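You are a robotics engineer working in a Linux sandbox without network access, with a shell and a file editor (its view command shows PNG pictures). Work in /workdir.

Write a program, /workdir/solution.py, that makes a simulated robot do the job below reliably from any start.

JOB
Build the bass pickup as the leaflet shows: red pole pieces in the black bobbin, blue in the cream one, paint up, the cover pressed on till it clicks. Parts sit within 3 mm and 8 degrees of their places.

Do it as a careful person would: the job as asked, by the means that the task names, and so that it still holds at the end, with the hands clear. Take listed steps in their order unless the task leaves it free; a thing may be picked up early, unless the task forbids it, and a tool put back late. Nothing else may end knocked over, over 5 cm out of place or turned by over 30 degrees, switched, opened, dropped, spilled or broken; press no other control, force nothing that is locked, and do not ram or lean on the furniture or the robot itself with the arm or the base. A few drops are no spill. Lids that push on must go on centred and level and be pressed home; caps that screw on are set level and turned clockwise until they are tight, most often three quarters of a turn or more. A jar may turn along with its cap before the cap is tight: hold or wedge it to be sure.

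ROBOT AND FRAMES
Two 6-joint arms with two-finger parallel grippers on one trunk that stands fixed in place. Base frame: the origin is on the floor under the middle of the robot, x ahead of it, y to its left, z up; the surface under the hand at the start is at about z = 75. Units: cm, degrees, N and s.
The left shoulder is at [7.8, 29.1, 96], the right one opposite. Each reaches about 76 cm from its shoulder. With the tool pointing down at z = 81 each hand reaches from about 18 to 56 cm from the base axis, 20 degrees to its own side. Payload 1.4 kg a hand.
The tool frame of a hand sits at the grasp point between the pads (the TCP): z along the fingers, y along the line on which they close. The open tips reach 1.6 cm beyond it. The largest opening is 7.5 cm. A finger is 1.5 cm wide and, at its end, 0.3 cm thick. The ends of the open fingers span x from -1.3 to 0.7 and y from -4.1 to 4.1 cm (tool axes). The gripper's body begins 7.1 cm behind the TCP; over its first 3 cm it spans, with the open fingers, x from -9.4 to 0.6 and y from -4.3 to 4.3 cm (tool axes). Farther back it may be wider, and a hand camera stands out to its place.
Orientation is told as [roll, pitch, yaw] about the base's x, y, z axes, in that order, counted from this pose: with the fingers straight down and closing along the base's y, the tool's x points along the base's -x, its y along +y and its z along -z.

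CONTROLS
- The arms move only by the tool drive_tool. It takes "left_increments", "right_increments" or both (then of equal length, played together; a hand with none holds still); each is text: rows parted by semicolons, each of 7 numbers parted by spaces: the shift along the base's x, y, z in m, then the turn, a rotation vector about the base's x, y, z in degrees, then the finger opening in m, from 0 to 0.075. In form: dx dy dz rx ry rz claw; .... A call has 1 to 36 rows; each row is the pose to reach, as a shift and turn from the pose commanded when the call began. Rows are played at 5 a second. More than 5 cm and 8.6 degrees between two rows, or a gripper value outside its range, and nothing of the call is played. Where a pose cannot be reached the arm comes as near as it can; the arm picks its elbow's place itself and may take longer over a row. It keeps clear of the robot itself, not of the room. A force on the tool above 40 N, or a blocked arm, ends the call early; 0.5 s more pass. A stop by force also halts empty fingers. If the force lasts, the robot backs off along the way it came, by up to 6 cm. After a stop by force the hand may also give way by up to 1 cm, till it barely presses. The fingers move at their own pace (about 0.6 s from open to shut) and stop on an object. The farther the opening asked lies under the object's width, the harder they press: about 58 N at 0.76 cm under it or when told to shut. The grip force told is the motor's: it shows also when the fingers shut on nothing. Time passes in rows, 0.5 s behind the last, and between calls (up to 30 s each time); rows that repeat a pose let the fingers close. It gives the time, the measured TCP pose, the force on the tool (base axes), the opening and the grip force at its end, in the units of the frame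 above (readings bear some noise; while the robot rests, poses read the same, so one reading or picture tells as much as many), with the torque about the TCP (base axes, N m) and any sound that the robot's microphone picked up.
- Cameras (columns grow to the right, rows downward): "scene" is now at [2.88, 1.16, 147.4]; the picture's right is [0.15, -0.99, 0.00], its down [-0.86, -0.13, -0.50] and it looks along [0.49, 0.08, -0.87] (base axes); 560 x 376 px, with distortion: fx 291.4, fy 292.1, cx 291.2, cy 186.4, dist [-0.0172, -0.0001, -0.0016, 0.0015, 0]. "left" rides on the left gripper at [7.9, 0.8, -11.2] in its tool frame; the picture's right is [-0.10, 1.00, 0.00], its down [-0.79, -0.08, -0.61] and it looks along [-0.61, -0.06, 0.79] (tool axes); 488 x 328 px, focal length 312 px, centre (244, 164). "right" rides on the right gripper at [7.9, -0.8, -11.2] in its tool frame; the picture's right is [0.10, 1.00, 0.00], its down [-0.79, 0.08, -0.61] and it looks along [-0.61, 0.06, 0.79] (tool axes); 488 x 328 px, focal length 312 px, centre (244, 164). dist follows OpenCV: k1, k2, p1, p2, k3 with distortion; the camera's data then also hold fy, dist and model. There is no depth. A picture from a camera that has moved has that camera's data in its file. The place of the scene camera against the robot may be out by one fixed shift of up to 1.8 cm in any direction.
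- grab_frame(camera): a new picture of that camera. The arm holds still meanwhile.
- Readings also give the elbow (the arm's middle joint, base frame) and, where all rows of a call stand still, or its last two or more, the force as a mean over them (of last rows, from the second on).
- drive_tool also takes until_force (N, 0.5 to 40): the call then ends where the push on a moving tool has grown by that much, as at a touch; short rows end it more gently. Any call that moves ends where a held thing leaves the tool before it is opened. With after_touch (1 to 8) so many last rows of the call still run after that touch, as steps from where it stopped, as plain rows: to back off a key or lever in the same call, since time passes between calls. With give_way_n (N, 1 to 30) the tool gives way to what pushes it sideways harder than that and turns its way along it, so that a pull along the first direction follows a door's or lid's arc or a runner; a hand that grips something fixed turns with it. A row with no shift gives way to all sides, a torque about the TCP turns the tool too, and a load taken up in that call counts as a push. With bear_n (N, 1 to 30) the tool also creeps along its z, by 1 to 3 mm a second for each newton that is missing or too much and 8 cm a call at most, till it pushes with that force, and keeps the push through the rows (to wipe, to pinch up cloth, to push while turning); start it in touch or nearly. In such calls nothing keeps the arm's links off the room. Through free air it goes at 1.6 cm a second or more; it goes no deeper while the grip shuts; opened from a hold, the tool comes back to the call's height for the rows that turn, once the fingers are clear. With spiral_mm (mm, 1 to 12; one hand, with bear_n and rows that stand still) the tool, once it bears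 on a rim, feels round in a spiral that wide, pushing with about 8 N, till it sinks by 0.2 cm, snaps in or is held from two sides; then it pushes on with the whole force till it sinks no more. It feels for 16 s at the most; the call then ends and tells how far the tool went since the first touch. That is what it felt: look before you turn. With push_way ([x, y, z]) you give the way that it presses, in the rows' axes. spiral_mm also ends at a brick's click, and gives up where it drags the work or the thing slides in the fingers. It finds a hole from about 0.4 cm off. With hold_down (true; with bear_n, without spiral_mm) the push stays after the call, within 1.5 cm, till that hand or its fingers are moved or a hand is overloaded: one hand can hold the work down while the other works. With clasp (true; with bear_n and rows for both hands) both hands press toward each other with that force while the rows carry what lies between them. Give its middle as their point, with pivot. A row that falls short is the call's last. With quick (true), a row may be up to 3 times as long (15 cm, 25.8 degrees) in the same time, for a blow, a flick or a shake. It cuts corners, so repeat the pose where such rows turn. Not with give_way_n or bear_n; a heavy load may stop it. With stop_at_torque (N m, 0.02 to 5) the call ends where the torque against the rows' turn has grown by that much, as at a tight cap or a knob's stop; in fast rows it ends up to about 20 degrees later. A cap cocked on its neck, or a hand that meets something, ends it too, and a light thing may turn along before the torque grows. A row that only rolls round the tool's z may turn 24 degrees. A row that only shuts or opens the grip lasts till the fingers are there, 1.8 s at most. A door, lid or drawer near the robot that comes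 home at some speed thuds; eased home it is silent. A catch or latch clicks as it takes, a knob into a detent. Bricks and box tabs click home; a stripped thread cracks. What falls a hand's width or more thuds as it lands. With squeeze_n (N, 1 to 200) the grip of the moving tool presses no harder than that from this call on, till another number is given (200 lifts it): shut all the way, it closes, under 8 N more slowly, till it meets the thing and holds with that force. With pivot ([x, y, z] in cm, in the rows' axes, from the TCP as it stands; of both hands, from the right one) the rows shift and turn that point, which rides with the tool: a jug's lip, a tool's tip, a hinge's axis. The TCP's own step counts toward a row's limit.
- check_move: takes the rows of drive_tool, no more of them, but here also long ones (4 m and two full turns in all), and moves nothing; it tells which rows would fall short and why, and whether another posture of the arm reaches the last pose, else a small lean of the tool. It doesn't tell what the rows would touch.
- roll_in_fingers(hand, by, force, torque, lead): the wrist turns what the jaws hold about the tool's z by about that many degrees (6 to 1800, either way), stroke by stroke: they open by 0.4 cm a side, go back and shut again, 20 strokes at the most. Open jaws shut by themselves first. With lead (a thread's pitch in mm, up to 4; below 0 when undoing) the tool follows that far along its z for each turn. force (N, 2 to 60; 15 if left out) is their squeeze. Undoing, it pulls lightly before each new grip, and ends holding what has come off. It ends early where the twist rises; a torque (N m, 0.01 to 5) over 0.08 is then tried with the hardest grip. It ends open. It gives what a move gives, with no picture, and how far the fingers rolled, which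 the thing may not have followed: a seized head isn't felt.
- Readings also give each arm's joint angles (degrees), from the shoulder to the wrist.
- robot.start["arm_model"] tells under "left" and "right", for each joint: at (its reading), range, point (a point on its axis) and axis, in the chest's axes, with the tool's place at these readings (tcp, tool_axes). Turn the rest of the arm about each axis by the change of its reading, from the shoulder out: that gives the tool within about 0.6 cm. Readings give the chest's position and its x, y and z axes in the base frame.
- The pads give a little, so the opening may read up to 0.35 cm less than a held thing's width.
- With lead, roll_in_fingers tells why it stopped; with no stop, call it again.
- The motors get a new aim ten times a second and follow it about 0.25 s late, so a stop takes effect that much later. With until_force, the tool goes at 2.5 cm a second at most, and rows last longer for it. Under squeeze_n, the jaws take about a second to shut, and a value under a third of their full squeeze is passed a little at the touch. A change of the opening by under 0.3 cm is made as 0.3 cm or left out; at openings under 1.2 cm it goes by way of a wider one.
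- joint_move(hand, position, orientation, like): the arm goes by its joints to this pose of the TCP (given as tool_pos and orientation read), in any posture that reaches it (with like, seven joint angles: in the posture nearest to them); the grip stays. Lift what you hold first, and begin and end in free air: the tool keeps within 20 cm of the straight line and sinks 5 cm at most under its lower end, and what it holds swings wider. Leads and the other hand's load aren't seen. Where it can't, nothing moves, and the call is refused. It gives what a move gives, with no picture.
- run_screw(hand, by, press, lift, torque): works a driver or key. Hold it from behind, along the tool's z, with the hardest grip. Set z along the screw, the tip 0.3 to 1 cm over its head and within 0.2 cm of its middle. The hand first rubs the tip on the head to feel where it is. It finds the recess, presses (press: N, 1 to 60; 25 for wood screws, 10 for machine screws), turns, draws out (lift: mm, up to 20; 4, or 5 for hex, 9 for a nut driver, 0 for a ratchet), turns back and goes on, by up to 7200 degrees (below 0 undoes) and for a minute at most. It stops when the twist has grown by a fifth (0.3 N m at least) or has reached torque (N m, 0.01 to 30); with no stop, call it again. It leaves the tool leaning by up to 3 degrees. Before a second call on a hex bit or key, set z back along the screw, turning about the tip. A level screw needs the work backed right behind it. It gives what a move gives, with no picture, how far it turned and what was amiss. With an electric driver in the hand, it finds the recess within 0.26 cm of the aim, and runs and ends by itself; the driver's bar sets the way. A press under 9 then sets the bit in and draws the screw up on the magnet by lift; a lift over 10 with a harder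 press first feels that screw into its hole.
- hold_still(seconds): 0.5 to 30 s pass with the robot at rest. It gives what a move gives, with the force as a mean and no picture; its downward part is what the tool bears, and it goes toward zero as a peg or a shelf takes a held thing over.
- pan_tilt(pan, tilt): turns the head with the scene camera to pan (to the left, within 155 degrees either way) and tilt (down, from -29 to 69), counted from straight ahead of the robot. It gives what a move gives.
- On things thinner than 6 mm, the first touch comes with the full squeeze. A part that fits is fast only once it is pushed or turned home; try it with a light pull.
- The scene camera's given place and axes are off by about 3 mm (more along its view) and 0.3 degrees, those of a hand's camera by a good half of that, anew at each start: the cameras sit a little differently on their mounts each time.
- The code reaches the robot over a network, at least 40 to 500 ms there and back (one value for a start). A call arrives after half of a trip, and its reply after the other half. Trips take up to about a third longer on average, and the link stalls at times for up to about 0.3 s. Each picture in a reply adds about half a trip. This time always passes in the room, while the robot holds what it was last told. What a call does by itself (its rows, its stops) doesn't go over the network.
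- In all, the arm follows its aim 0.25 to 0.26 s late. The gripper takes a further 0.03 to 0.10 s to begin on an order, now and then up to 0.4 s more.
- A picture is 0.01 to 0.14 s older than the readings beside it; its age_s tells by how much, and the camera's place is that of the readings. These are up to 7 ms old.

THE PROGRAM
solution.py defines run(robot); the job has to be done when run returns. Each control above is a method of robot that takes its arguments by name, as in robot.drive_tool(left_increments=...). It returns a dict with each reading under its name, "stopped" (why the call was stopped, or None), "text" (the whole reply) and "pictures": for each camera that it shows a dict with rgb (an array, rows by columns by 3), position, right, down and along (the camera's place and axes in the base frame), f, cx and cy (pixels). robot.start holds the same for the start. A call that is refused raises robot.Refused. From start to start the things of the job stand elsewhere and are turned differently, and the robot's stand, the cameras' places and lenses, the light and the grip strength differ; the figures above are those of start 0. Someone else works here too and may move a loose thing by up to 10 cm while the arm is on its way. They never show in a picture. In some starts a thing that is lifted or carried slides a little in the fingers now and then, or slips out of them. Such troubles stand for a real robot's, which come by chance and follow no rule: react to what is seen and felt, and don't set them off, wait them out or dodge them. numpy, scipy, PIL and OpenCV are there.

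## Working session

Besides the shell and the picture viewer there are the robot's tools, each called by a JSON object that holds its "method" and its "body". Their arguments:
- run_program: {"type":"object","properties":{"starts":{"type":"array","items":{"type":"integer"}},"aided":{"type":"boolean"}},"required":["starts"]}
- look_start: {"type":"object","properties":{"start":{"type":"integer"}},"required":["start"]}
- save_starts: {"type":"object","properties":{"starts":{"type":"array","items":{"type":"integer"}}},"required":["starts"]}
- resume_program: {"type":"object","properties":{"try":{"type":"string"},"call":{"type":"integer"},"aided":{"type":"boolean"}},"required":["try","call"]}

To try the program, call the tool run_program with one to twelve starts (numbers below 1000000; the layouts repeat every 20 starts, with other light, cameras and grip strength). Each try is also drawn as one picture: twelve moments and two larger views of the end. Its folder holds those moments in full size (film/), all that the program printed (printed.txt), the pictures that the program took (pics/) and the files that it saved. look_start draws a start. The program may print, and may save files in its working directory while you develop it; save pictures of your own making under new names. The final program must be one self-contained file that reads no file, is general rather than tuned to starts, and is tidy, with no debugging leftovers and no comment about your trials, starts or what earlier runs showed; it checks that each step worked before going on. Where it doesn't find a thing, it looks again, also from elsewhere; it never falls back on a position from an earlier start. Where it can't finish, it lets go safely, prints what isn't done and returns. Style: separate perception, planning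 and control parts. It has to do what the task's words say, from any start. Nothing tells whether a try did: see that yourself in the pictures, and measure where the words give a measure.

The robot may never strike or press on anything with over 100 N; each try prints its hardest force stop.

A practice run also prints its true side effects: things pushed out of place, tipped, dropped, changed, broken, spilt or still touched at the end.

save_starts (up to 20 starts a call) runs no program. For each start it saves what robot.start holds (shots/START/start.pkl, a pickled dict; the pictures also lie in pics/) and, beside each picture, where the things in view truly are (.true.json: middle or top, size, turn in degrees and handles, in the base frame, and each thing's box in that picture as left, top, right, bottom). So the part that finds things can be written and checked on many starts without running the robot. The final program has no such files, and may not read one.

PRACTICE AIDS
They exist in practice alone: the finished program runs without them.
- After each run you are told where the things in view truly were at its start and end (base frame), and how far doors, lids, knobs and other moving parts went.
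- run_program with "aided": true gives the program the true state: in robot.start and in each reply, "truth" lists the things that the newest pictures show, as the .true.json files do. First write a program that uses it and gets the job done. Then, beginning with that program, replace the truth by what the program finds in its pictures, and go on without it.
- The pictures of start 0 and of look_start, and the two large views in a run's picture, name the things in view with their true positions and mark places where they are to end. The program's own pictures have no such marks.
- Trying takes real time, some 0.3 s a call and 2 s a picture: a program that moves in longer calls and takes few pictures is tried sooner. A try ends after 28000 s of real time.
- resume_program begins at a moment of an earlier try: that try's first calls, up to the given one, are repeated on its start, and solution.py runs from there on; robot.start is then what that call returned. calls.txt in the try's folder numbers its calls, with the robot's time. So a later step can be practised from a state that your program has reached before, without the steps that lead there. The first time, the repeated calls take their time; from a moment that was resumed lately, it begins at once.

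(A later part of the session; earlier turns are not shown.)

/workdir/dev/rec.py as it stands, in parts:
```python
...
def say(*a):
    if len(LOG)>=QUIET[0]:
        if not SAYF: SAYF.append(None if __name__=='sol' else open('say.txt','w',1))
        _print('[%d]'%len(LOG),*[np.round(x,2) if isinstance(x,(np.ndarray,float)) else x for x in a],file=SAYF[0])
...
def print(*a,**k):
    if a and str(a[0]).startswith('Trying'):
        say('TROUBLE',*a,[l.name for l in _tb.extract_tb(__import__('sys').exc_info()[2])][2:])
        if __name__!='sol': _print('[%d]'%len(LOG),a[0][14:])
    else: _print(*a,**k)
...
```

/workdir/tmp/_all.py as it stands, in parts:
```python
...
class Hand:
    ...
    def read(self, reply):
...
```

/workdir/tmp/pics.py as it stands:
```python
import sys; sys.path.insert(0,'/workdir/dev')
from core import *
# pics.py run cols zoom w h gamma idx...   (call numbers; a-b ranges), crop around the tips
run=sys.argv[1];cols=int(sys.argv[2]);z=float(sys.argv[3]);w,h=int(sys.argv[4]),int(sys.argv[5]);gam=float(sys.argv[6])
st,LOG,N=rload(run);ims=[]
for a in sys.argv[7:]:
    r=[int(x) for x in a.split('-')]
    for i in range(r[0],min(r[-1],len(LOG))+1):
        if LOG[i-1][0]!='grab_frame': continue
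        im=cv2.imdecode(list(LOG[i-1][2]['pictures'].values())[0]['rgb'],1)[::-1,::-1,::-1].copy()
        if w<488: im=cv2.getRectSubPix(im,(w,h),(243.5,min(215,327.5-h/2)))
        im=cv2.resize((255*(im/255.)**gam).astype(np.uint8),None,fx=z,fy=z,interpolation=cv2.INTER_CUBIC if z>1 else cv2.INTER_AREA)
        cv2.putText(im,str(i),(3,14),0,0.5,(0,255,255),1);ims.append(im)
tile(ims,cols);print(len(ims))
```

View /workdir/tmp/a.png

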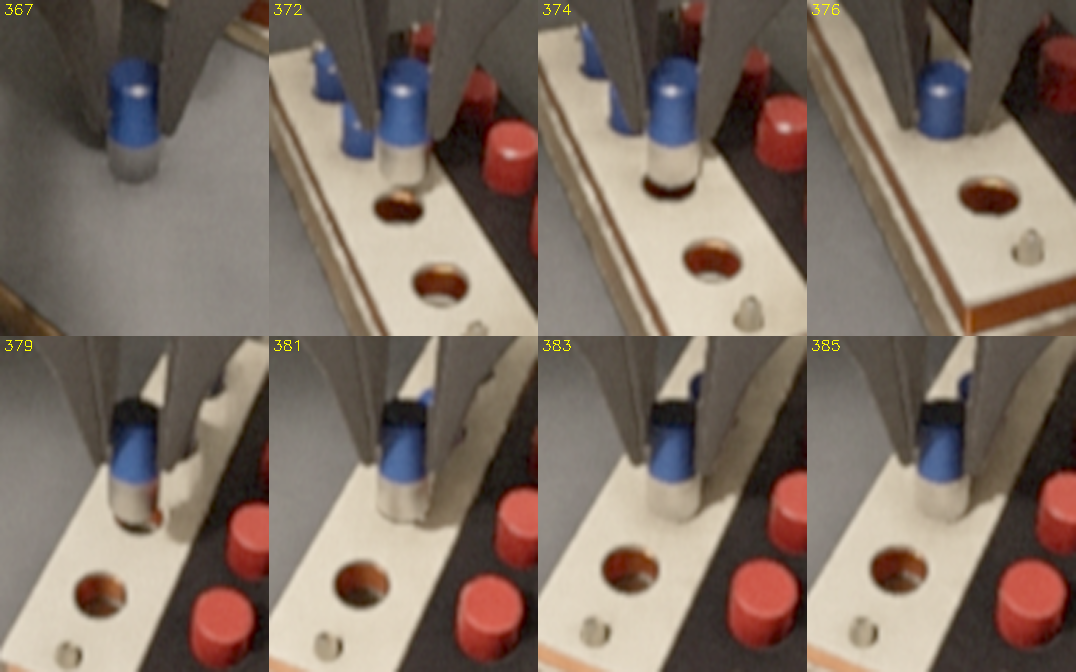

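```bash
cd /workdir; python3 - <<'E'
import glob,re
n=0
for f in sorted(glob.glob('runs/03[0-9]_*/say.txt')+glob.glob('runs/02[5-9]_*/say.txt')):
    L=open(f).read().split('\n')
    for i,l in enumerate(L):
        m=re.search(r'PECK \[(.*?)\] sunk (\S+) lag (\S+)',l)
        if m:
            n+=1
            if float(m[2])>3.5 and 'ray' in L[i+1]: print(f.split('/')[1],l[:110])
print(n)
print('--- marginal lets go')
for f in sorted(glob.glob('runs/03[0-9]_*/say.txt')+glob.glob('runs/02[5-9]_*/say.txt')):
    L=open(f).read().split('\n')
    for i,l in enumerate(L):
        m=re.search(r'lowered (\S+) \[(.*?)\] (\S+)',l)
        if m and float(m[2].split()[2])>6.5:
            nxt=[x for x in L[i+1:i+4] if 'in place' in x or 'ray' in x][:1]
            print(f.split('/')[1],l[:80],'|',nxt[0][:80] if nxt else '')
E
```

```text
028_start36 [420] PECK [ 0.95 -0.1   8.39] sunk 3.58 lag 3.03 [ 0.3 -0.2  0. ] aim [0. 0.]
033_start155 [118] PECK [ 3.97 -2.72  7.6 ] sunk 4.31 lag 1.47 [-0.7 -0.9  0.1] aim [-0.15  0.09]
033_start155 [525] PECK [-2.39 -4.83  6.89] sunk 4.8 lag -0.36 [-3.9  2.3 -0.2] aim [0. 0.]
033_start156 [326] PECK [1.04 0.84 5.67] sunk 6.32 lag 5.12 [0.1 0.1 0.3] aim [ 0.05 -0.05]
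037_start200 [194] PECK [-2.25 -4.03  7.48] sunk 4.16 lag -0.67 [-5.1  2.6  0.2] aim [0. 0.]
037_start201 [317] PECK [-3.21 -5.07  7.81] sunk 3.77 lag -0.18 [-6.5  3.4  0.1] aim [0. 0.]
037_start215 [376] PECK [2.18 5.64 0.59] sunk 10.9 lag -1.51 [11.1 -5.7  0.1] aim [0. 0.]
1501
--- marginal lets go
025_start0 [92] lowered 1.0 [-0.7  0.3 11.4  0.3  0.2 -0. ] 3.01 ['head pan, tilt: [8.8, 60 | [95] in place cream bobbin [0.1 0.3 1.  0.1 0.1 0.1] 192 203 0
025_start11 [440] lowered 0.8 [-0.2  0.7  7.8 -0.  -0.1 -0. ] 0.9 [] | [443] in place cream bobbin [-0.1  0.1  0.3 -0.3  0.3 -0. ] 184 228 0
025_start15 [80] lowered 1.0 [ 0.  -0.3 10.1  0.1  0.1 -0.1] 1.34 [] | [83] in place cream bobbin [-0.   0.2  0.4 -0.3  0.3 -0.1] 188 222 0
025_start18 [90] lowered 0.9 [ 0.8 -0.4  9.9  0.   0.3  0. ] 3.77 [] | [93] in place cream bobbin [ 0.1  0.2  0.5  0.1  0.2 -0.1] 196 211 0
025_start2 [114] lowered 1.0 [ 0.1 -0.2 10.1  0.5  0.2  0.1] 2.91 [] | [117] in place cream bobbin [ 0.1  0.1  0.8 -0.3  0.1  0.2] 183 211 0
025_start9 [86] lowered 1.0 [ 0.5 -0.6 10.3  0.4  0.3 -0.1] 2.31 [] | [89] in place cream bobbin [ 0.1  0.3  0.9 -0.2  0.1  0.1] 197 211 0
026_start1 [83] lowered 1.05 [-0.2  0.2 11.5  0.   0.2 -0. ] 1.79 [] | [86] in place cream bobbin [-0.1  0.2  0.5 -0.4  0.3 -0.1] 180 215 0
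026_start14 [82] lowered 1.05 [ 0.1 -0.1 11.1 -0.4 -0.  -0.1] 2.7 [] | [85] in place cream bobbin [ 0.2  0.2  0.6 -0.4  0.  -0. ] 195 211 0
026_start20 [84] lowered 0.9 [ 0.2 -0.2  9.6 -0.1  0.1  0. ] 3.11 ['head pan, tilt: [22.9, 6 | [87] in place cream bobbin [0.  0.1 0.5 0.2 0.  0.2] 199 211 0
026_start31 [229] lowered 0.7 [-0.1  0.2  7.9  0.1 -0.  -0.3] 2.37 ['head pan, tilt: [-3.1,  | [232] in place cream bobbin [-0.1  0.3  0.8 -0.1  0.3 -0. ] 199 211 0
026_start35 [80] lowered 1.0 [-0.1 -0.  10.2  0.2 -0.2  0.3] 1.75 [] | [83] in place cream bobbin [ 0.1  0.2  0.4 -0.3  0.   0.1] 188 222 0
027_start13 [83] lowered 1.0 [-0.1  0.7 10.8  0.2  0.2 -0.1] 1.92 [] | [86] in place cream bobbin [-0.1  0.1  0.2 -0.6 -0.  -0.1] 139 165 0
027_start16 [143] lowered 0.9 [0.2 0.4 9.1 0.3 0.1 0.2] 2.29 [] | [146] in place cream bobbin [-0.1  0.2  0.4 -0.3  0.1  0.1] 180 222 0
027_start17 [88] lowered 1.0 [ 0.1  0.7 10.3 -0.2  0.4 -0. ] 2.37 [] | [91] in place cream bobbin [-0.   0.2  0.3 -0.3  0.2  0. ] 177 222 0
027_start19 [86] lowered 0.9 [-0.2  0.9  9.5  0.   0.3 -0.1] 1.14 [] | [89] in place cream bobbin [ 0.1  0.2  0.2 -0.6 -0.   0.2] 195 211 0
027_start32 [130] lowered 1.0 [ 0.   0.3 11.  -0.2  0.2 -0.2] 1.83 [] | [133] in place cream bobbin [0.  0.2 0.6 0.  0.1 0.1] 200 211 0
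027_start4 [82] lowered 1.0 [ 0.1  0.3 11.   0.1  0.1  0.1] 4.12 [] | [85] in place cream bobbin [ 0.   0.1  0.4 -0.8 -0.   0.1] 187 202 0
027_start55 [80] lowered 0.9 [-0.7  0.1  9.1 -0.   0.3 -0.1] 1.17 [] | [83] in place cream bobbin [-0.3  0.3  0.2 -0.4  0.3 -0. ] 178 211 0
027_start7 [85] lowered 1.0 [-0.2  0.4 10.8  0.1  0.1 -0. ] 2.34 [] | [88] in place cream bobbin [ 0.3  0.3  1.2  0.3  0.1 -0. ] 195 211 0
028_start10 [82] lowered 1.0 [-0.1  0.1 10.4  0.   0.   0.1] 2.82 [] | [85] in place cream bobbin [ 0.1  0.3  0.9  0.   0.1 -0.1] 194 211 0
028_start16 [98] lowered 1.0 [-0.7  1.9 10.9  0.  -0.1 -0.1] 2.28 [] | [101] in place cream bobbin [-0.2  0.2  0.  -0.5  0.3 -0. ] 167 203 0
028_start36 [235] lowered 1.0 [-0.3  1.1  9.7  0.1 -0.  -0.2] 2.06 [] | [238] in place cream bobbin [-0.2  0.2  0.4 -0.2  0.4  0.2] 205 222 0
028_start5 [82] lowered 1.0 [-0.5  0.4 10.3 -0.   0.1  0.1] 2.36 [] | [85] in place cream bobbin [-0.2  0.1  0.1 -0.4  0.1 -0. ] 168 211 0
028_start6 [84] lowered 1.0 [-0.   0.4 10.7 -0.   0.1  0.3] 2.02 [] | [87] in place cream bobbin [-0.   0.2  0.5  0.   0.   0.1] 195 211 0
029_start22 [84] lowered 0.8 [-0.4 -0.   8.8  0.1  0.2 -0. ] 1.84 [] | [87] in place cream bobbin [-0.1  0.2  0.6 -0.2  0.1  0. ] 175 211 0
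029_start23 [132] lowered 0.9 [ 0.4  0.2  9.4  0.2  0.1 -0. ] 2.18 [] | [135] in place cream bobbin [ 0.1  0.1  0.5 -0.2  0.   0.2] 193 211 0
029_start28 [88] lowered 1.0 [-0.3  0.4  9.9 -0.2  0.1 -0. ] 2.03 [] | [91] in place cream bobbin [-0.1  0.2  0.4 -0.3  0.2  0. ] 175 219 0
029_start41 [135] lowered 0.9 [-0.1  2.1  9.7  0.5  0.2 -0.1] 3.02 [] | [138] in place cream bobbin [-0.2  0.3  0.4 -0.3  0.5 -0. ] 213 222 0
029_start56 [85] lowered 0.7 [0.3 1.  7.8 0.2 0.1 0. ] 2.06 [] | [88] in place cream bobbin [ 0.2  0.2  0.5 -0.4  0.   0. ] 184 222 0
029_start56 [131] lowered 0.6 [ 0.   0.1  6.6  0.2  0.3 -0.3] 2.87 [] | [134] in place red pole [-0.1 -0.1 -0.4 -0.2  0.1  0. ] 28 33 0.74
029_start56 [672] lowered 0.1 [-0.5 -0.4  8.  -0.1 -0.3 -0.4] 9.64 [] | [672]    ray [-4.95 -0.28]
029_start56 [678] lowered 0.1 [ 0.4 -1.4  8.  -0.3 -0.1 -0.3] 9.79 [] | [678]    ray [-4.09 -1.32]
029_start75 [84] lowered 0.9 [-0.4  0.5  9.3 -0.3  0.  -0.2] 2.41 [] | [87] in place cream bobbin [-0.2  0.2  0.5 -0.5  0.4  0. ] 184 222 0
030_start22 [462] lowered 1.0 [-0.3  0.5  9.8 -0.1 -0.1  0. ] -0.69 [] | [465] in place cream bobbin [-0.  -0.2 -0.2  0.4 -0.2 -0.1] 163 163 0
030_start22 [491] lowered 0.1 [ 0.7 -1.4  8.5  0.  -0.1 -0.2] 8.6 [] | [494] in place red pole [-0.1 -0.   3.1 -0.   0.2 -0. ] 26 33 -0.56
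031_start0 [86] lowered 1.0 [-0.   0.1 10.4 -0.2  0.4  0.1] 2.19 ['head pan, tilt: [8.8, 60 | [89] in place cream bobbin [-0.1 -0.1  0.  -0.1 -0.1 -0. ] 193 211 0
031_start22 [84] lowered 1.0 [ 0.  -0.4 10.5  0.2  0.2  0. ] 2.55 [] | [87] in place cream bobbin [-0.1  0.1  0.7 -0.2  0.1 -0. ] 178 211 0
031_start4 [96] lowered 1.0 [-0.4 -0.1 10.3  0.3 -0.  -0.1] 2.17 [] | [99] in place cream bobbin [-0.  -0.1  0.  -0.4 -0.1 -0. ] 175 198 0
031_start56 [83] lowered 1.0 [ 0.3  0.6 10.4  0.   0.   0.2] 1.49 [] | [92] in place cream bobbin [ 0.1  0.1  0.7 -0.3 -0.2  0. ] 177 186 0
031_start7 [94] lowered 1.0 [-0.1 -0.3 11.6 -0.1  0.3 -0.2] 2.49 [] | [97] in place cream bobbin [0.2 0.2 1.1 0.3 0.1 0. ] 188 209 0
031_start9 [84] lowered 1.0 [ 0.1 -0.1 10.4  0.2  0.2 -0.4] 3.17 [] | [87] in place cream bobbin [-0.1 -0.1  0.1 -0.2 -0.1 -0.1] 192 211 0
032_start101 [83] lowered 1.0 [-0.3 -0.3  9.9 -0.3  0.3  0.1] 1.21 [] | [86] in place cream bobbin [-0.   0.1  0.3 -0.4 -0.1  0.1] 176 221 0
032_start103 [87] lowered 1.0 [ 0.1  0.4 10.8 -0.2  0.3  0. ] 2.88 [] | [90] in place cream bobbin [-0.1  0.1  0.4 -0.2  0.1  0.1] 191 211 0
032_start108 [88] lowered 0.9 [ 0.7  0.6 10.3  0.2  0.1 -0.1] 2.43 [] | [91] in place cream bobbin [ 0.1  0.2  0.4 -0.5  0.2 -0.1] 185 222 0
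032_start111 [119] lowered 1.05 [-0.   0.1 10.9  0.3  0.3  0.3] 2.68 ['head pan, tilt: [-15.3 | [122] in place cream bobbin [-0.1  0.3  1.   0.2  0.1  0.2] 200 211 0
032_start112 [106] lowered 1.0 [-0.1  0.  10.7 -0.   0.1  0.1] 2.68 [] | [109] in place cream bobbin [-0.   0.1  0.4 -0.1  0.1 -0.1] 194 211 0
032_start113 [102] lowered 0.9 [ 0.4  0.6 11.2 -0.   0.3  0.1] 1.69 [] | [105] in place cream bobbin [0.3 0.4 1.1 0.2 0.2 0.1] 189 211 0
032_start114 [84] lowered 1.0 [-0.1  0.6 10.9  0.  -0.1 -0. ] -0.07 [] | [87] in place cream bobbin [ 0.1  0.2  0.6 -0.3 -0.   0. ] 197 211 0
032_start117 [86] lowered 1.05 [ 0.5 -0.1 10.9 -0.1 -0.3 -0. ] 1.78 [] | [89] in place cream bobbin [ 0.3  0.2  0.5 -0.4 -0.   0.1] 194 210 0
032_start118 [82] lowered 0.6 [-1.1  0.4  7.2 -0.   0.2  0.2] 1.93 [] | [85] in place cream bobbin [-0.2 -0.   0.1 -0.1  0.  -0.2] 176 202 0
032_start119 [84] lowered 1.0 [-0.1  0.1 10.1  0.3  0.2 -0.3] 1.8 [] | [87] in place cream bobbin [-0.  -0.   0.2 -0.3 -0.   0.3] 197 211 0
033_start120 [84] lowered 0.8 [-0.5  0.3  8.9 -0.   0.2 -0.3] 0.77 ['head pan, tilt: [17.1, 6 | [87] in place cream bobbin [-0.1  0.1  0.4  0.1  0.  -0.1] 186 211 0
033_start122 [90] lowered 1.0 [-0.7  0.  10.3  0.3  0.3  0. ] 0.97 [] | [93] in place cream bobbin [-0.1 -0.   0.2 -0.6 -0.1  0.1] 176 211 0
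033_start125 [138] lowered 1.0 [ 0.1  0.8 10.5 -0.   0.4 -0.1] 3.11 [] | [141] in place cream bobbin [ 0.1  0.2  0.7 -0.3 -0.   0.1] 201 211 0
033_start126 [86] lowered 1.05 [-0.1  0.3 11.9  0.1  0.1  0.1] 2.77 [] | [89] in place cream bobbin [-0.   0.1  0.5  0.1  0.1  0.1] 192 211 0
033_start135 [86] lowered 0.9 [-0.   1.8  9.   0.2 -0.   0. ] 1.13 [] | [89] in place cream bobbin [-0.2  0.2  0.4 -0.4  0.1 -0.1] 167 206 0
033_start135 [246] lowered 0.65 [-1.6 -3.3  6.9 -1.6  1.2 -0.4] 2.01 [] | [249] in place blue pole [ 0.1 -0.1  1.1 -0.1 -0.1  0. ] 26 33 0.63
033_start136 [83] lowered 1.0 [ 0.3  0.6 11.6 -0.3  0.1 -0.3] 2.35 [] | [86] in place cream bobbin [ 0.1  0.2  0.4 -0.3  0.3 -0.3] 187 222 0
033_start142 [84] lowered 1.0 [ 0.1 -0.5 10.5  0.   0.2 -0. ] 2.13 [] | [87] in place cream bobbin [-0.1  0.   0.3 -0.4 -0.   0.3] 165 211 0
033_start145 [88] lowered 1.0 [ 0.4  0.2 10.7  0.   0.3 -0. ] 2.41 [] | [91] in place cream bobbin [ 0.1  0.1  0.4 -0.1  0.  -0. ] 197 211 0
033_start146 [82] lowered 0.9 [-0.1 -0.1 10.9  0.1 -0.2 -0.2] 2.46 [] | [85] in place cream bobbin [ 0.   0.2  0.4 -0.3  0.1  0.1] 200 211 0
033_start155 [86] lowered 0.9 [-0.  -0.5 10.8 -0.2  0.3 -0.2] 1.71 [] | [89] in place cream bobbin [-0.1  0.1  0.2 -0.3  0.2  0. ] 162 201 0
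033_start155 [122] lowered 0.3 [ 3.4 -2.6  7.7 -0.5 -0.9  0.1] 8.35 [] | [125] in place red pole [-0.  -0.1 10.3 -0.3  0.1 -0. ] 24 33 0.6
033_start155 [459] lowered 0.6 [-2.  -2.1  6.8 -1.8  1.9  0.3] 1.49 [] | [462] in place blue pole [ 0.  -0.  -0.4 -0.1 -0.  -0. ] 33 33 0.68
033_start156 [183] lowered 1.05 [-0.1  1.3 12.  -0.  -0.3 -0. ] 2.49 [] | [186] in place cream bobbin [-0.   0.2  0.2 -0.6  0.1  0.1] 174 221 0
034_start130 [84] lowered 1.0 [-0.8  0.2 10.7 -0.1  0.2  0. ] 3.22 [] | [87] in place cream bobbin [-0.2  0.1  0.3 -0.5 -0.   0.2] 173 211 0
034_start161 [83] lowered 1.0 [ 0.5  0.4 12.  -0.  -0.1  0. ] 1.42 [] | [86] in place cream bobbin [ 0.3  0.2  0.3 -0.5  0.1 -0. ] 171 207 0
034_start163 [83] lowered 0.9 [-0.3  0.4 11.1  0.3 -0.2 -0.3] 3.07 [] | [86] in place cream bobbin [ 0.   0.2  0.7 -0.2 -0.   0.2] 197 211 0
034_start168 [86] lowered 1.0 [ 0.5  0.2 10.2  0.   0.3  0.2] 1.5 [] | [89] in place cream bobbin [ 0.2  0.3  0.4 -0.4  0.1  0.2] 183 206 0
034_start171 [119] lowered 1.0 [-0.1  0.4 10.5  0.1  0.  -0.1] 2.59 [] | [122] in place cream bobbin [ 0.   0.2  0.6 -0.4  0.  -0.2] 176 211 0
034_start172 [202] lowered 0.9 [ 0.2  0.2 10.6 -0.  -0.1 -0. ] 2.07 [] | [205] in place cream bobbin [ 0.1  0.2  0.7 -0.2  0.2 -0. ] 191 211 0
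034_start173 [83] lowered 1.0 [ 0.2  0.1 10.9  0.2  0.2 -0. ] 2.38 [] | [86] in place cream bobbin [0.1 0.2 0.8 0.4 0.1 0.1] 191 211 0
034_start174 [84] lowered 0.9 [-0.4 -0.  10.5  0.2  0.3 -0. ] 0.75 [] | [87] in place cream bobbin [ 0.   0.2  0.5 -0.3  0.1  0. ] 201 211 0
034_start175 [142] lowered 1.05 [ 0.   0.  11.  -0.   0.1 -0. ] 2.53 [] | [145] in place cream bobbin [-0.1  0.1  0.4 -0.4  0.1  0. ] 179 221 0
034_start177 [98] lowered 1.0 [ 1.   0.4 10.9 -0.   0.1  0.2] 1.31 [] | [101] in place cream bobbin [ 0.3  0.2  0.5 -0.3  0.1  0.1] 200 222 0
034_start177 [143] lowered 0.65 [-1.7 -0.5  6.8 -4.   2.3  0.5] 2.81 [] | [146] in place red pole [-0.3  0.2  0.7  0.4  0.4 -0. ] 33 33 0.63
034_start178 [97] lowered 1.0 [ 0.1 -0.3 11.1 -0.   0.1 -0. ] 1.65 [] | [100] in place cream bobbin [ 0.2  0.3  0.6 -0.2  0.3  0. ] 203 211 0
034_start195 [82] lowered 1.0 [-0.2  0.5 10.7 -0.1  0.3 -0.1] 2.63 [] | [85] in place cream bobbin [-0.3  0.3  0.5 -0.3  0.5 -0.1] 200 222 0
036_start161 [287] lowered 0.1 [ 0.2  1.6  6.6  1.8 -0.3  0.2] 8.52 [] | [290] in place red pole [-0.3  0.1  0.1  0.2  0.3  0. ] 22 33 0.78
037_start200 [84] lowered 1.0 [-0.2  0.1  9.9  0.  -0.  -0.3] 0.98 ['head pan, tilt: [7.8, 67 | [87] in place cream bobbin [0.  0.1 0.4 0.1 0.  0. ] 198 211 0
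037_start201 [107] lowered 1.0 [-0.4  0.2  9.9 -0.1 -0.1 -0.1] 2.34 [] | [110] in place cream bobbin [-0.1  0.2  0.5 -0.4  0.2 -0.3] 191 222 0
037_start203 [85] lowered 1.0 [ 0.3 -0.4 10.8  0.  -0.1  0.3] 2.14 [] | [88] in place cream bobbin [ 0.2  0.3  1.  -0.1  0.1  0.2] 199 211 0
037_start205 [82] lowered 1.0 [-0.5  0.6 10.5  0.3  0.1 -0.1] 2.06 [] | [85] in place cream bobbin [-0.2  0.1  0.2 -0.6  0.1  0. ] 160 211 0
037_start207 [92] lowered 1.0 [ 0.   0.2 10.6 -0.1  0.1  0. ] 1.92 [] | [95] in place cream bobbin [0.  0.3 0.8 0.  0.2 0.1] 194 211 0
037_start209 [82] lowered 1.05 [ 0.1  0.1 11.5 -0.1 -0.   0.1] 2.9 [] | [85] in place cream bobbin [ 0.1  0.2  0.5 -0.3 -0.1  0.1] 198 211 0
037_start210 [82] lowered 1.0 [-0.  -0.  11.1 -0.   0.2  0.2] 2.94 [] | [85] in place cream bobbin [0.  0.1 0.5 0.  0.1 0.2] 195 211 0
037_start214 [113] lowered 0.9 [-0.3  0.5  9.5  0.2  0.2  0. ] 0.33 [] | [116] in place cream bobbin [ 0.2  0.2  0.8 -0.2 -0.  -0. ] 203 211 0
037_start215 [98] lowered 0.9 [-0.2  0.2 10.4 -0.1  0.  -0. ] 2.5 [] | [101] in place cream bobbin [-0.1  0.2  0.5 -0.4  0.2 -0.2] 186 222 0
037_start215 [385] lowered 0.1 [-0.5  0.3  9.1  0.3 -0.3  0.1] 9.84 ['stops so far: 1, the ha | [388] in place blue pole [-0.2  0.  14.4  0.1  0.1  0. ] 24 33 0.46
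037_start216 [85] lowered 0.9 [-0.5  0.6 10.5 -0.3  0.5  0.3] 1.25 [] | [88] in place cream bobbin [-0.3  0.4  0.3 -0.2  0.6  0.4] 194 204 0
037_start219 [84] lowered 1.05 [-0.1  0.2 11.  -0.1  0.  -0.1] 3.09 [] | [87] in place cream bobbin [-0.   0.1  0.5 -0.2 -0.   0. ] 196 211 0
```

```bash
cd /workdir; awk -F'[][]' '$2>=370 && $2<=520' runs/037_start214/say.txt | grep -v "in place\|trial\|found\|grasp  " | cut -c1-170 | head -90
```

```text
[374] PECK [0.31 0.24 5.11] sunk 6.87 lag 0.15 [ 0.   0.2 -0.2] aim [0. 0.]
[376] lowered 0.1 [ 0.2  0.   1.8  0.1  0.2 -0.2] 3.71 []
[379] PLAN blue pole [ -2.05 -10.04   0.45] right 73.19 yaw 139 pitch 38 roll 0 2.3
[382] LOOK 178 214 [ 1.9 -2.5 -4.2 -0.7  1.1 -0.1]
[382] track [ 0.4  0.3  0.1 -0.  -0.  -0.5] 49 79 0.77
[384] track [-0.1 -0.1  0.2 -0.  -0.   0.4] 47 79 0.8
[384] pick error [-0.18 -0.53  3.53] lag 5.41 thrust 6.5
[386] track [ 0.7 -0.7 -0.  -0.  -0.   0.1] 45 79 0.73
[386] pick error [-0.48  0.86  3.76] lag 5.1 thrust 5.4
[388] track [ 0.1 -0.  -0.1 -0.  -0.   0.2] 42 79 0.76
[388] pick error [ 0.55 -0.54  3.57] lag 4.68 thrust 5.8
[390] track [-0.  -0.   0.  -0.  -0.  -0.2] 38 79 0.75
[390] pick error [ 0.07 -0.02  3.59] lag 4.79 thrust 5.4
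[392] track [-0.2 -0.1  0.1 -0.  -0.   0.8] 40 79 0.79
[392] pick error [0.33 0.25 3.31] lag 4.7 thrust 3.1
[392] TROUBLE Trying again: the right hand doesn't get to the blue pole. ['fetch', 'pick']
[399] inspected blue pole [ -2.03 -10.05   0.45] [-0.01 -0.03 -0.02] 90 [-0.76  0.65  0.  ] 0.86
[399] PLAN blue pole [ -2.03 -10.05   0.45] right 82.6 yaw -41 pitch -43 roll 0 2.3
[402] track [-0.5  0.8  0.3 -0.  -0.  -0.9] 66 80 0.35
[404] track [-2.4  1.9 -1.9  0.   0.   1.5] 54 78 -0.04
[404] pick error [ 1.33 -3.21  2.08] lag 2.46 thrust -1.3
[406] track [ 0.5 -0.5 -0.6 -0.  -0.   0.1] 61 79 0.07
[406] pick error [-3.62  2.46  0.38] lag 3.34 thrust 5.9
[408] track [-1.6  2.3 -2.   0.   0.  -2.9] 55 80 0.25
[408] pick error [ 3.01 -2.87  1.78] lag 3.21 thrust 4.4
[410] track [ 0.6 -0.7 -0.6  0.   0.   1.7] 54 79 0.17
[410] pick error [-2.49  3.13  0.4 ] lag 3.48 thrust 4.8
[412] track [-2.9  2.9 -1.9  0.   0.  -0.2] 57 79 0.3
[412] pick error [ 3.67 -3.41  1.64] lag 3.31 thrust 2.4
[412] TROUBLE Trying again: the right hand doesn't get to the blue pole. ['fetch', 'pick']
[463] inspected blue pole [ -2.03 -10.05   0.45] [-0.01  0.    0.  ] 90 [-0.74  0.68  0.  ] 0.86
[463] PLAN blue pole [ -2.03 -10.05   0.45] right 88.18 yaw 137 pitch 38 roll 0 2.3
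[466] track [0.1 0.4 0.3 0.  0.  0.2] 58 79 0.75
[468] track [-0.1 -0.2  0.2 -0.  -0.   0.8] 44 79 0.79
[468] pick error [-0.56 -0.53  3.68] lag 5.48 thrust 8.5
[470] track [-0.1 -0.1  0.2 -0.  -0.   0.8] 45 79 0.77
[470] pick error [ 0.77 -0.08  3.21] lag 5.28 thrust 3.0
[472] track [-0.  -0.2  0.1  0.   0.   0.4] 46 79 0.79
[472] pick error [-0.42  0.24  3.56] lag 7.23 thrust 10.7
[474] track [ 0.  -0.2 -0.1 -0.  -0.   0.3] 48 79 0.74
[474] pick error [-0.12 -0.3   3.59] lag 7.02 thrust 10.8
[476] track [ 0.  -0.1  0.2 -0.  -0.   0.2] 43 79 0.77
[476] pick error [-0.41 -0.28  3.25] lag 6.99 thrust 10.5
[476] TROUBLE Trying again: the right hand doesn't get to the blue pole. ['fetch', 'pick']
[483] inspected blue pole [ -2.02 -10.05   0.45] [-0.   -0.03 -0.04] 90 [-0.75  0.66  0.  ] 0.86
[483] PLAN blue pole [ -2.02 -10.05   0.45] left 92.9 yaw -41 pitch -43 roll 0 2.3
[487] LOOK 268 340 [ 3.4 -0.9 -2.3 -0.  -0.2 -0.6]
[487] track [-0.1  0.6  0.  -0.  -0.  -1.2] 64 80 0.27
[489] track [-0.5 -0.1 -0.2 -0.  -0.   2.5] 54 79 0.13
[489] pick error [-1.32  2.8   0.18] lag 1.74 thrust 3.0
[491] track [-0.1 -0.2 -0.  -0.  -0.   1. ] 56 80 0.11
[491] pick error [-0.87  0.78 -0.02] lag 1.97 thrust 3.2
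[496] set down [-7.07  2.42  2.14] 6 pitch 46.94
[501] down -0.1 6 -0.05
[517] inspected blue pole [-6.97  2.64  1.05] [0.14 0.12 0.06] 0 [ 0. -0.  1.] 0.86
[517] PLAN blue pole [-6.97  2.64  1.05] left 9.28 yaw -55 pitch 0 roll 0 2.3
[520] track [ 0.1  0.3 -0.2 -0.   0.   0. ] 70 79 0.82
```

```bash
cd /workdir; python3 - <<'E'
import glob,re,numpy as np,collections
R=collections.defaultdict(list);cnt=collections.Counter()
for f in sorted(glob.glob('runs/03[1-9]_*/say.txt')):
    seq=[]
    for l in open(f).read().split('\n')+['PLAN']:
        if 'PLAN' in l:
            if seq: cnt[len(seq)]+=1
            for k,(a,b) in enumerate(zip(seq,seq[1:])):
                a,b=a[:2],b[:2]
                if np.linalg.norm(a)>1.8: R[min(k,2)].append(-(b-a)@a/(a@a))
            seq=[]
        m=re.search(r'pick error \[(.*?)\]',l)
        if m: seq.append(np.array(m[1].split(),float))
print(cnt)
for k in R: print(k,len(R[k]),np.round(np.percentile(R[k],[5,15,30,50,70,85,95]),2))
E
python3 tmp/pics.py 037_start214 2 1 488 328 0.7 382 384 404 406
```

```text
Counter({1: 518, 2: 140, 3: 14, 5: 8, 4: 6})
0 57 [0.47 0.65 0.83 1.01 1.37 1.58 1.95]
1 14 [0.79 1.11 1.37 1.81 1.94 2.04 2.31]
2 11 [0.66 0.87 1.01 1.62 1.89 1.95 2.1 ]
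4
```

View /workdir/tmp/a.png

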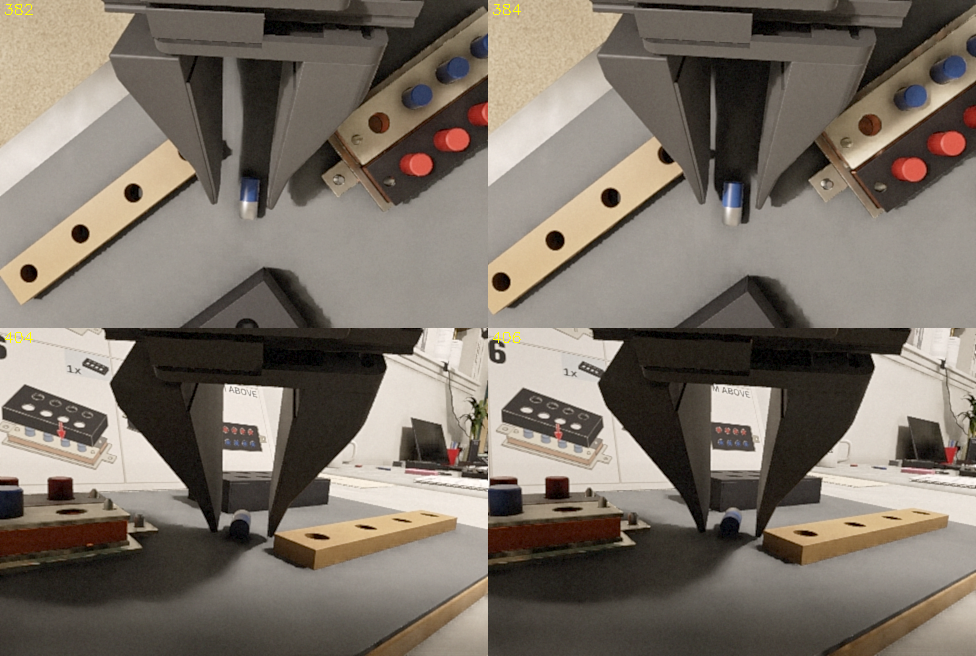

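```bash
cd /workdir; python3 - <<'E'
import glob,re,numpy as np,collections
for f in sorted(glob.glob('runs/03[1-9]_*/say.txt')):
    seq=[];plan=None;after=[]
    for l in open(f).read().split('\n')+['PLAN']:
        if 'PLAN' in l:
            if plan and seq:
                p=int(re.search(r'pitch (\S+)',plan)[1])
                if p>=29 and 'pole' in plan and (len(seq)>1 or seq[-1][1]>3.5): print(f.split('/')[1],plan.split()[0],p,' '.join(f'{z:.1f}/{t:.0f}' for z,t in seq),'|',' '.join(after)[:70])
            seq=[];plan=l;after=[]
        m=re.search(r'pick error \[(.*?)\] lag \S+ thrust (\S+)',l)
        if m: seq.append((float(m[1].split()[2]),float(m[2])))
        if 'TROUBLE' in l: after.append(l[26:70])
        if seq and not after and 'grasp' in l: after.append(l[:60])
E
grep -n "def hand_points" -B22 -A22 src/b_shapes.py
```

```text
031_start22 [267] 38 1.3/0 0.8/1 | 
031_start9 [280] 38 3.9/8 3.4/5 3.7/4 3.1/6 3.6/5 | : the right hand doesn't get to the blue pol
032_start103 [198] 38 1.4/0 0.8/-0 | 
032_start108 [274] 38 1.3/2 1.1/3 | [283] grasp  [-0.8  0.  -0.1  0.   0.  -0. ] 11 29 0.68 20 2
033_start122 [285] 38 1.4/2 1.3/0 | [295] grasp  [-0.8 -0.  -0.1 -0.  -0.   0. ] 13 22 0.33 14 1
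033_start146 [251] 38 -1.8/1 0.1/-1 | [262] grasp SLID [-0.3  0.   1.3  0.1  5.6 -0.4] 28 33 0.32 
033_start155 [412] 38 0.1/2 0.1/2 | [423] grasp SLID [-0.1  0.   0.9  0.1  5.3 -0.4] 25 26 0.45 
034_start163 [275] 38 1.5/2 1.0/2 | [284] grasp  [ 0.3 -0.   0.  -0.   0.   0. ] 14 24 0.86 31 3
034_start168 [280] 38 1.2/0 0.5/2 | [289] grasp  [-0.5  0.  -0.1 -0.   0.   0. ] 10 27 0.74 22 2
034_start171 [311] 38 0.6/-0 0.8/-0 | 
034_start174 [308] 38 4.4/6 4.7/6 4.4/5 4.4/5 4.7/7 | : the right hand doesn't get to the blue pol
034_start195 [197] 38 1.3/2 0.7/4 | [206] grasp  [ 0.6  0.   0.1 -0.  -0.   0. ] 27 31 0.57 33 3
036_start161 [201] 38 0.2/-0 1.2/1 | [212] grasp SLID [-0.1  0.   1.   0.   6.4 -0.2] 18 24 0.57 
036_start161 [232] 38 1.8/1 -0.3/3 | [243] grasp  [ 0.5  0.   0.1  0.   0.  -0. ] 12 23 0.51 19 2
036_start161 [377] 38 1.7/-1 0.5/-1 | [386] grasp  [-0.9 -0.  -0.2 -0.  -0.   0. ] 13 23 0.53 19 2
037_start204 [268] 38 -0.8/-0 -0.3/1 | [277] grasp  [ 0.3 -0.   0.  -0.  -0.   0. ] 16 28 0.71 27 2
037_start214 [296] 38 -1.3/1 0.2/3 | [308] grasp SLID [-0.4  0.   1.4 -0.1  6.2  0.7] 31 35 0.5 2
037_start214 [379] 38 3.5/6 3.8/5 3.6/6 3.6/5 3.3/3 | : the right hand doesn't get to the blue pol
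037_start214 [463] 38 3.7/8 3.2/3 3.6/11 3.6/11 3.2/10 | : the right hand doesn't get to the blue pol
```

```bash
cd /workdir; grep -n "def hand_points" src/*.py; sed -n '/^FINGER\|^TIP\|^# The hand/,/^class\|^def [a-gi-z]/p' src/*.py | head -70; cat dev/replay.py | head -60
```

```text
src/e_scene.py:134:def hand_points(opening):
TIP = np.array([0.1, 0.0, 1.6])
TIP_REACH = (0.58, 0.88)  # from TIP to the pad's corners toward the camera and away from it
FINGER = dict(near=(0.62, 0.0, 1.6), near_out=(0.62, 0.26, 1.6), far=(-0.45, 0.0, 1.6),
              knee=(0.62, 0.74, -1.07), shoulder=(0.62, 2.09, -4.3), heel=(-4.9, 0.18, -3.5),
              root=(0.62, 2.7, -5.4), root_top=(0.62, 2.7, -7.1), back=(-8.5, 0.3, -7.1))
CAMERA_AT = {"left": (7.88, 0.77, -11.24), "right": (7.88, -0.77, -11.24)}


def finger_points(names, sign, opening):
# offline replay of a run's own solution.py (or current build) with hooks
import sys,glob,pickle,re,numpy as np,cv2
sys.path.insert(0,'/workdir/dev')
from core import draw,tile
def replay(run,stop=None,hook=None,code=None,quiet=False):
    d=sorted(glob.glob(f'/workdir/runs/{run}*'))[0];run=d.split('/')[-1]
    n=len(pickle.load(open(d+'/log.pkl','rb'))[1]);stop=stop or n
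    src=open(code or d+'/solution.py').read();G={'__name__':'sol'}
    exec(compile(src,'/workdir/tmp/_replay.py','exec'),G);G['RESUME']=(run,stop)
    class End(BaseException): pass
    class Dummy:
        start=None
        class Refused(Exception): pass
        def __getattr__(s,n):
            def g(**k): raise End()
            return g
    if hook: hook(G)
    R=G['Rec'](Dummy())
    if not quiet: G['QUIET'][0]=0
    try: G.get('experiment',G['_run'])(R)
    except End: pass
    return G
```

```bash
cd /workdir; cat src/e_scene.py
```

```text
# ======================================================================================
# The scene: what stands where
# ======================================================================================

class Solid:
    """A box, or an upright cylinder if `round`, with its middle at pose."""

    def __init__(self, pose, half, round=False):
        self.pose, self.half, self.round = pose, np.asarray(half, float), round

    @staticmethod
    def between(low, high):
        return Solid(Pose(None, np.add(low, high) / 2), np.subtract(high, low) / 2)

    def placed(self, pose):
        return Solid(pose @ self.pose, self.half, self.round)

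    def rings(self, count):
        levels = np.linspace(-1, 1, count) * self.half[2]
        return self.pose(np.vstack([circle(EZ * z, self.half[0], 12).points for z in levels]))

    def outline(self):
        """Points whose convex hull is the solid."""
        if self.round:
            return self.rings(2)
        return self.pose(box_corners(-self.half, self.half))

    def surface(self):
        """Points along the solid's edges and, if it is round, its sides."""
        if self.round:
            return self.rings(4)
        return self.pose(slab(EZ * self.half[2], self.half, 0.4, 2 * self.half[2]).points)

    def distance(self, points):
        local = np.abs((points - self.pose.p) @ self.pose.R)
        if self.round:
            out = np.stack([np.hypot(local[..., 0], local[..., 1]), local[..., 2]], -1) - self.half[1:]
        else:
            out = local - self.half
        return np.linalg.norm(np.maximum(out, 0), axis=-1) + np.minimum(out.max(-1), 0)

    def hides(self, eye, points, margin):
        """Which points lie in or behind the solid, seen from an eye."""
        rays = (points - eye) @ self.pose.R + 1e-9
        ends = (np.multiply.outer((-1, 1), self.half + margin) - self.pose.inv(eye))[:, None] / rays
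        return np.maximum(ends.min(0).max(1), 0) < np.minimum(ends.max(0).min(1), 1)


def in_sight(points, eye, solids, margin=-0.03):
    """Which points none of the solids hides from an eye."""
    return ~np.any([solid.hides(eye, points, margin) for solid in solids] + [np.zeros(len(points), bool)], 0)


SIZES = {"pole": (POLE_RADIUS, POLE_RADIUS, POLE_LONG / 2),
         "bobbin": (*BOBBIN_HALF, BOBBIN_HIGH / 2), "cover": (*COVER_HALF, COVER_HIGH / 2)}


class Part:
    """A loose part; its pose is that of its top face in the board's frame."""

    def __init__(self, kind, colour, pose):
        self.kind, self.colour, self.pose = kind, colour, pose
        self.half = np.array(SIZES[kind])
        self.fitted = False
        self.sureness = 0.0

    def __str__(self):
        return f"{self.colour} {self.kind}"

    def at(self, pose):
        moved = copy.copy(self)
        moved.pose = pose
        return moved

    def matches(self, other, within):
        """Whether another part is like this one and stands upright where this one does."""
        across = abs(other.pose.R[:, 0] @ self.pose.R[:, 1]) * (self.kind != "pole")
        return (str(other) == str(self) and other.tilt < 6 and across < 0.05
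                and np.linalg.norm(other.pose.p - self.pose.p) < within)

    @property
    def foot(self):
        return self.pose((0, 0, -2 * self.half[2]))

    @property
    def middle(self):
        return self.pose((0, 0, -self.half[2]))

    @property
    def top(self):
        """The height of its highest point."""
        return self.solid().outline()[:, 2].max()

    @property
    def tilt(self):
        return angle_between(self.pose.R[:, 2], EZ)

    @property
    def heading(self):
        """The direction (degrees) to which its top is tilted."""
        return np.degrees(np.arctan2(self.pose.R[1, 2], self.pose.R[0, 2]))

    def span(self, direction):
        """How wide it is along a direction."""
        return np.ptp(self.solid().outline() @ direction)

    def solid(self):
        return Solid(Pose(self.pose.R, self.middle), self.half, self.kind == "pole")

    def edges(self, seen):
        """Its edges for a camera in whose frame it is at `seen`."""
        if self.kind == "pole":
            return pole_edges(seen.inv.p)
        edges = BOBBIN_EDGES if self.kind == "bobbin" else COVER_EDGES
        if angle_between(seen.inv.p, EZ) > 68:
            return edges[edges.drop != 0]
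        return edges


SUPPORTS = [Solid.between((-200, -200, -50), (200, 200, -BOARD_THICK)),
            Solid.between((-BOARD_HALF[0], -BOARD_HALF[1], -5), (*BOARD_HALF, 0)),
            Solid.between((-PLATE_HALF[0], -PLATE_HALF[1], -1), (*PLATE_HALF, PLATE_TOP))]
RACKS = [Solid(Pose(None, (x, y, RACK_TOP / 2)), (*RACK_HALF, RACK_TOP / 2)) for x, y in RACK_AT]
SUPPORTS += RACKS
PINS = [Solid(Pose(None, (x, y, 0)), (0.2, 0.2, PIN_TOP), True) for x in (-PIN_X, PIN_X) for y in (-PIN_Y, PIN_Y)]
TAB_PINS = [Solid(Pose(None, (0, y, 0)), (TAB_HALF, TAB_HALF, 0.7)) for y in (-5.7, 5.7)]
# Room kept free for the leaning leaflet, and for the other things on the desk behind the board.
LEAFLET = Solid.between((0, -24.8, 0), (10, 24.8, 28)).placed(Pose(about(EY, 22.5), (12.4, -12.7, -BOARD_THICK)))
BACKGROUND = [Solid(Pose(None, (18.3, 17.5, 0)), (2.9, 2.9, 4.9), True), Solid.between((15.4, 13, -5), (60, 90, 0.6)),
              Solid.between((21.5, 13, -5), (60, 90, 5.5)), Solid.between((25, -90, -5), (60, 90, 22))]


@functools.lru_cache(64)
def hand_points(opening):
    """Points on the hand's surface (tool frame), close together near the finger tips."""
    points = []
    for back in np.r_[np.arange(0, 3, 0.25), np.arange(3, 8.8, 0.47)]:
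        near = TIP[0] + TIP_REACH[0]
        far = min(TIP[0] - TIP_REACH[1], -np.interp(back, (0, 5.1, 8.7), (0.45, 4.95, 9.35)))
        thick = np.interp(back, (0, 2.7, 5.9, 7.0), (0.28, 0.76, 2.1, 2.7))
        for share in np.linspace(0, 1, 4 if back < 2 else 5):
            for y in (0, thick + (0.3 - thick) * share):
                points += [(near + (far - near) * share, s * (opening / 2 + y), TIP[2] - back) for s in (1, -1)]
    points += itertools.product((-9.4, -7, -4.5, -2, 0.8), (-4.5, -2.2, 0, 2.2, 4.5), (-7.1, -11, -16))
    points += [(x, y, -6.5) for x in (-1.5, 0.8) for y in (-6.5, 6.5)]
    lens = Pose(about(EY, -37.7), (7.9, 0, -11.2))
    return np.vstack([points, lens(box_corners((-2.4, -3.2, -2.6), (2.4, 3.2, 0.4)))])


class Scene:
    """The fixed things and the parts seen so far."""

    def __init__(self):
        self.parts = []

    def solids(self, but=()):
        return SUPPORTS + PINS + TAB_PINS + [p.solid() for p in self.parts if p not in but]

    def obstacles(self, but=()):
        """All that a hand must keep off. A part that lies in the leaflet's room shows that it stands farther back."""
        back = max([0] + [-LEAFLET.distance(part.solid().outline()).min() for part in but])
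        return self.solids(but) + BACKGROUND + [LEAFLET.placed(Pose(None, back * LEAFLET.pose.R[:, 0]))]

    def around(self, part):
        """The solids that may hide some of a part."""
        return SUPPORTS[1:] + [p.solid() for p in self.parts if p is not part]

    def landmarks(self, eye):
        """The edges in sight whose places are known."""
        sets = [(None, BOARD_EDGES)] + [(p, p.edges(Pose(None, -eye) @ p.pose).placed(p.pose))
                                        for p in self.parts if p.fitted and p.kind == "bobbin"]
        return sum(edges[in_sight(edges.points, eye, [p.solid() for p in self.parts if p is not owner], 0.08)]
                   for owner, edges in sets)

    def heights(self, points, but=()):
        """The height of what lies under points."""
        heights = np.full(len(points), -BOARD_THICK)
        level = [p for p in self.parts if p not in but and (p.fitted or p.kind != "pole" and p.tilt < 3)]
        for solid in SUPPORTS + [p.solid() for p in level]:
            top = solid.pose.p[2] + solid.half[2]
            under = solid.distance(np.c_[points[:, :2], np.full(len(points), top - 0.01)]) < 0
            heights[under] = np.maximum(heights[under], top)
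        return heights

    def in_bore(self, part):
        """Whether a pole piece stands in a hole of a rack or of a bobbin."""
        bores = [(x, y + k * RACK_PITCH, 0) for x, y in RACK_AT for k in (-1.5, -0.5, 0.5, 1.5)]
        bores += [p.pose((0, y, 0)) for p in self.parts if p.kind == "bobbin" for y in BORE_Y]
        nearest = np.linalg.norm((bores - part.middle)[:, :2], axis=1).min()
        return part.kind == "pole" and abs(part.tilt - 90) > 80 and nearest < 0.35

    def floors(self, part):
        """The heights on which a pole piece at about its place may rest."""
        if self.in_bore(part):
            return np.array([SEAT if np.hypot(*part.middle[:2]) < 4 else 0.0])
        return self.heights(part.middle + circle((0, 0, 0), 0.35, 8).points)

    def resting(self, part):
        """The pose in which a bobbin or cover would come to rest from where it is."""
        foot = rectangle((0, 0, -2 * part.half[2]), part.half[:2] - 0.06, 0.12, 0).points
        pose, middle = part.pose, part.middle
        for _ in range(3):
            points = pose(foot)
            plane = optimize.linprog([1, 0, 0], -np.c_[np.ones(len(foot)), points[:, :2] - middle[:2]],
                                     -self.heights(points, [part]), bounds=[(-2, 9), (-1.3, 1.3), (-1.3, 1.3)]).x
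            up = unit([-plane[1], -plane[2], 1])
            top = np.r_[middle[:2], plane[0] + part.half[2] / up[2]] + part.half[2] * up
            pose = Pose(turn_onto(pose.R[:, 2], up) @ pose.R, top)
        return pose

    def gap_under(self, part):
        """How far a part is from being held up; negative if it sinks into something."""
        points = part.solid().surface()
        if self.in_bore(part):
            return points[:, 2].min() - self.floors(part)[0]
        gaps = np.min([solid.distance(points) for solid in self.solids([part])], 0)
        if part.kind == "pole" and 20 < part.tilt % 90 < 70 and gaps.min() > -0.15:
            return gaps[(points - part.middle) @ part.pose.R[:, 2] * part.pose.R[2, 2] > 0].min()
        return gaps.min()

    def clearance(self, poses, opening, but=(), carried=None):
        """Least gap between the hand at these poses and anything else. Points far from the tips
        are less sure, so they count as nearer. `carried` are more points in the tool's frame."""
        points = hand_points(round(float(opening), 1))
        doubt = 0.07 * np.maximum(np.linalg.norm(points[:, ::2] - TIP[::2], axis=1) - 1.2, 0)
        if carried is not None:
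            points, doubt = np.vstack([points, carried]), np.r_[doubt, np.zeros(len(carried))]
        points = np.array([pose(points) for pose in poses])
        low, high = points.min((0, 1)) - 4, points.max((0, 1)) + 4
        gap = 4.0
        for solid in self.obstacles(but):
            corners = solid.outline()
            if (corners.max(0) > low).all() and (corners.min(0) < high).all():
                gap = min(gap, (solid.distance(points) - doubt).min())
        return gap
```

```bash
cd /workdir; python3 tmp/pics.py 037_start200 4 2.4 100 110 0.6 190 192 194 196 197 199; cp tmp/a.png tmp/a1.png;  python3 tmp/pics.py 037_start201 4 2.4 100 110 0.6 313 315 317 319 320; cp tmp/a.png tmp/a2.png; python3 tmp/pics.py 033_start155 4 2.4 100 110 0.6 521 523 525 527 528; python3 -c "
import cv2,numpy as np
a=[cv2.imread('/workdir/tmp/'+n)[:264] for n in ('a1.png','a2.png','a.png')];cv2.imwrite('/workdir/tmp/a.png',np.vstack(a))"; awk -F'[][]' '$2>=186 && $2<=208' runs/037_start200/say.txt | cut -c1-150;  awk -F'[][]' '$2>=309 && $2<=330' runs/037_start201/say.txt | cut -c1-150
```

```text
5
3
4
[190] trial [-0.9 -3.9  9.9 -1.1 -0.1 -0.4] lag 2.5
[192] trial [ 1.1  0.4  3.  -0.2  0.  -0. ] lag 3.06
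[194] grasp SLID [ 1.9 -0.1 -3.   0.1  5.7 -0.1] 20 22 0.79 27 35 [ 1.9 -0.1 -3.   0.1  5.7 -0.1]
[194] PECK [-2.25 -4.03  7.48] sunk 4.16 lag -0.67 [-5.1  2.6  0.2] aim [0. 0.]
[194]    ray [-3.59 -7.37]
[197] trial [-0.2 -3.7  9.4 -1.1  0.  -0.1] lag 1.96
[199] trial [ 1.4 -0.5  3.9 -0.1 -0.1 -0.2] lag 2.28
[201] PECK [-1.82 -1.02 15.44] sunk -3.48 lag 8.55 [ 0.3  0.3 -0. ] aim [-0.08 -0.01]
[201]    ray [-0.53  2.12]
[204] trial [-0.1 -4.1 10.2 -1.2 -0.  -0.3] lag 3.15
[206] trial [-0.4 -0.9  1.8 -0.1 -0.1  0.2] lag 1.99
[208] PECK [ 0.07 -0.1   6.3 ] sunk 5.68 lag 1.0 [ 0.3  0.2 -0.2] aim [-0.08 -0.01]
[313] trial [ 0.3 -2.  11.6 -0.7 -0.3 -0.5] lag 2.34
[315] trial [ 0.9  0.3  3.1  0.  -0.   0.2] lag 2.4
[317] grasp SLID [ 2.3 -0.2 -3.6  0.1  7.2 -0.1] 24 26 0.79 29 37 [ 2.3 -0.2 -3.6  0.1  7.2 -0.1]
[317] PECK [-3.21 -5.07  7.81] sunk 3.77 lag -0.18 [-6.5  3.4  0.1] aim [0. 0.]
[317]    ray [-4.97 -9.2 ]
[318] grasp  [ 0.5 -0.   0.1  0.   0.  -0. ] 24 26 0.73 37 37 [ 0.5 -0.   0.1  0.   0.1 -0. ]
[318] set down [-7.   2.5  2.1] 0 pitch -26.9
[321] grasp SLID [-3.8 -0.1  4.7  0.1  4.2 -0.1] 21 25 0.21 9 17 [-3.8 -0.1  4.7  0.1  4.2 -0.1]
[323] down 0.3 4 0.59
```

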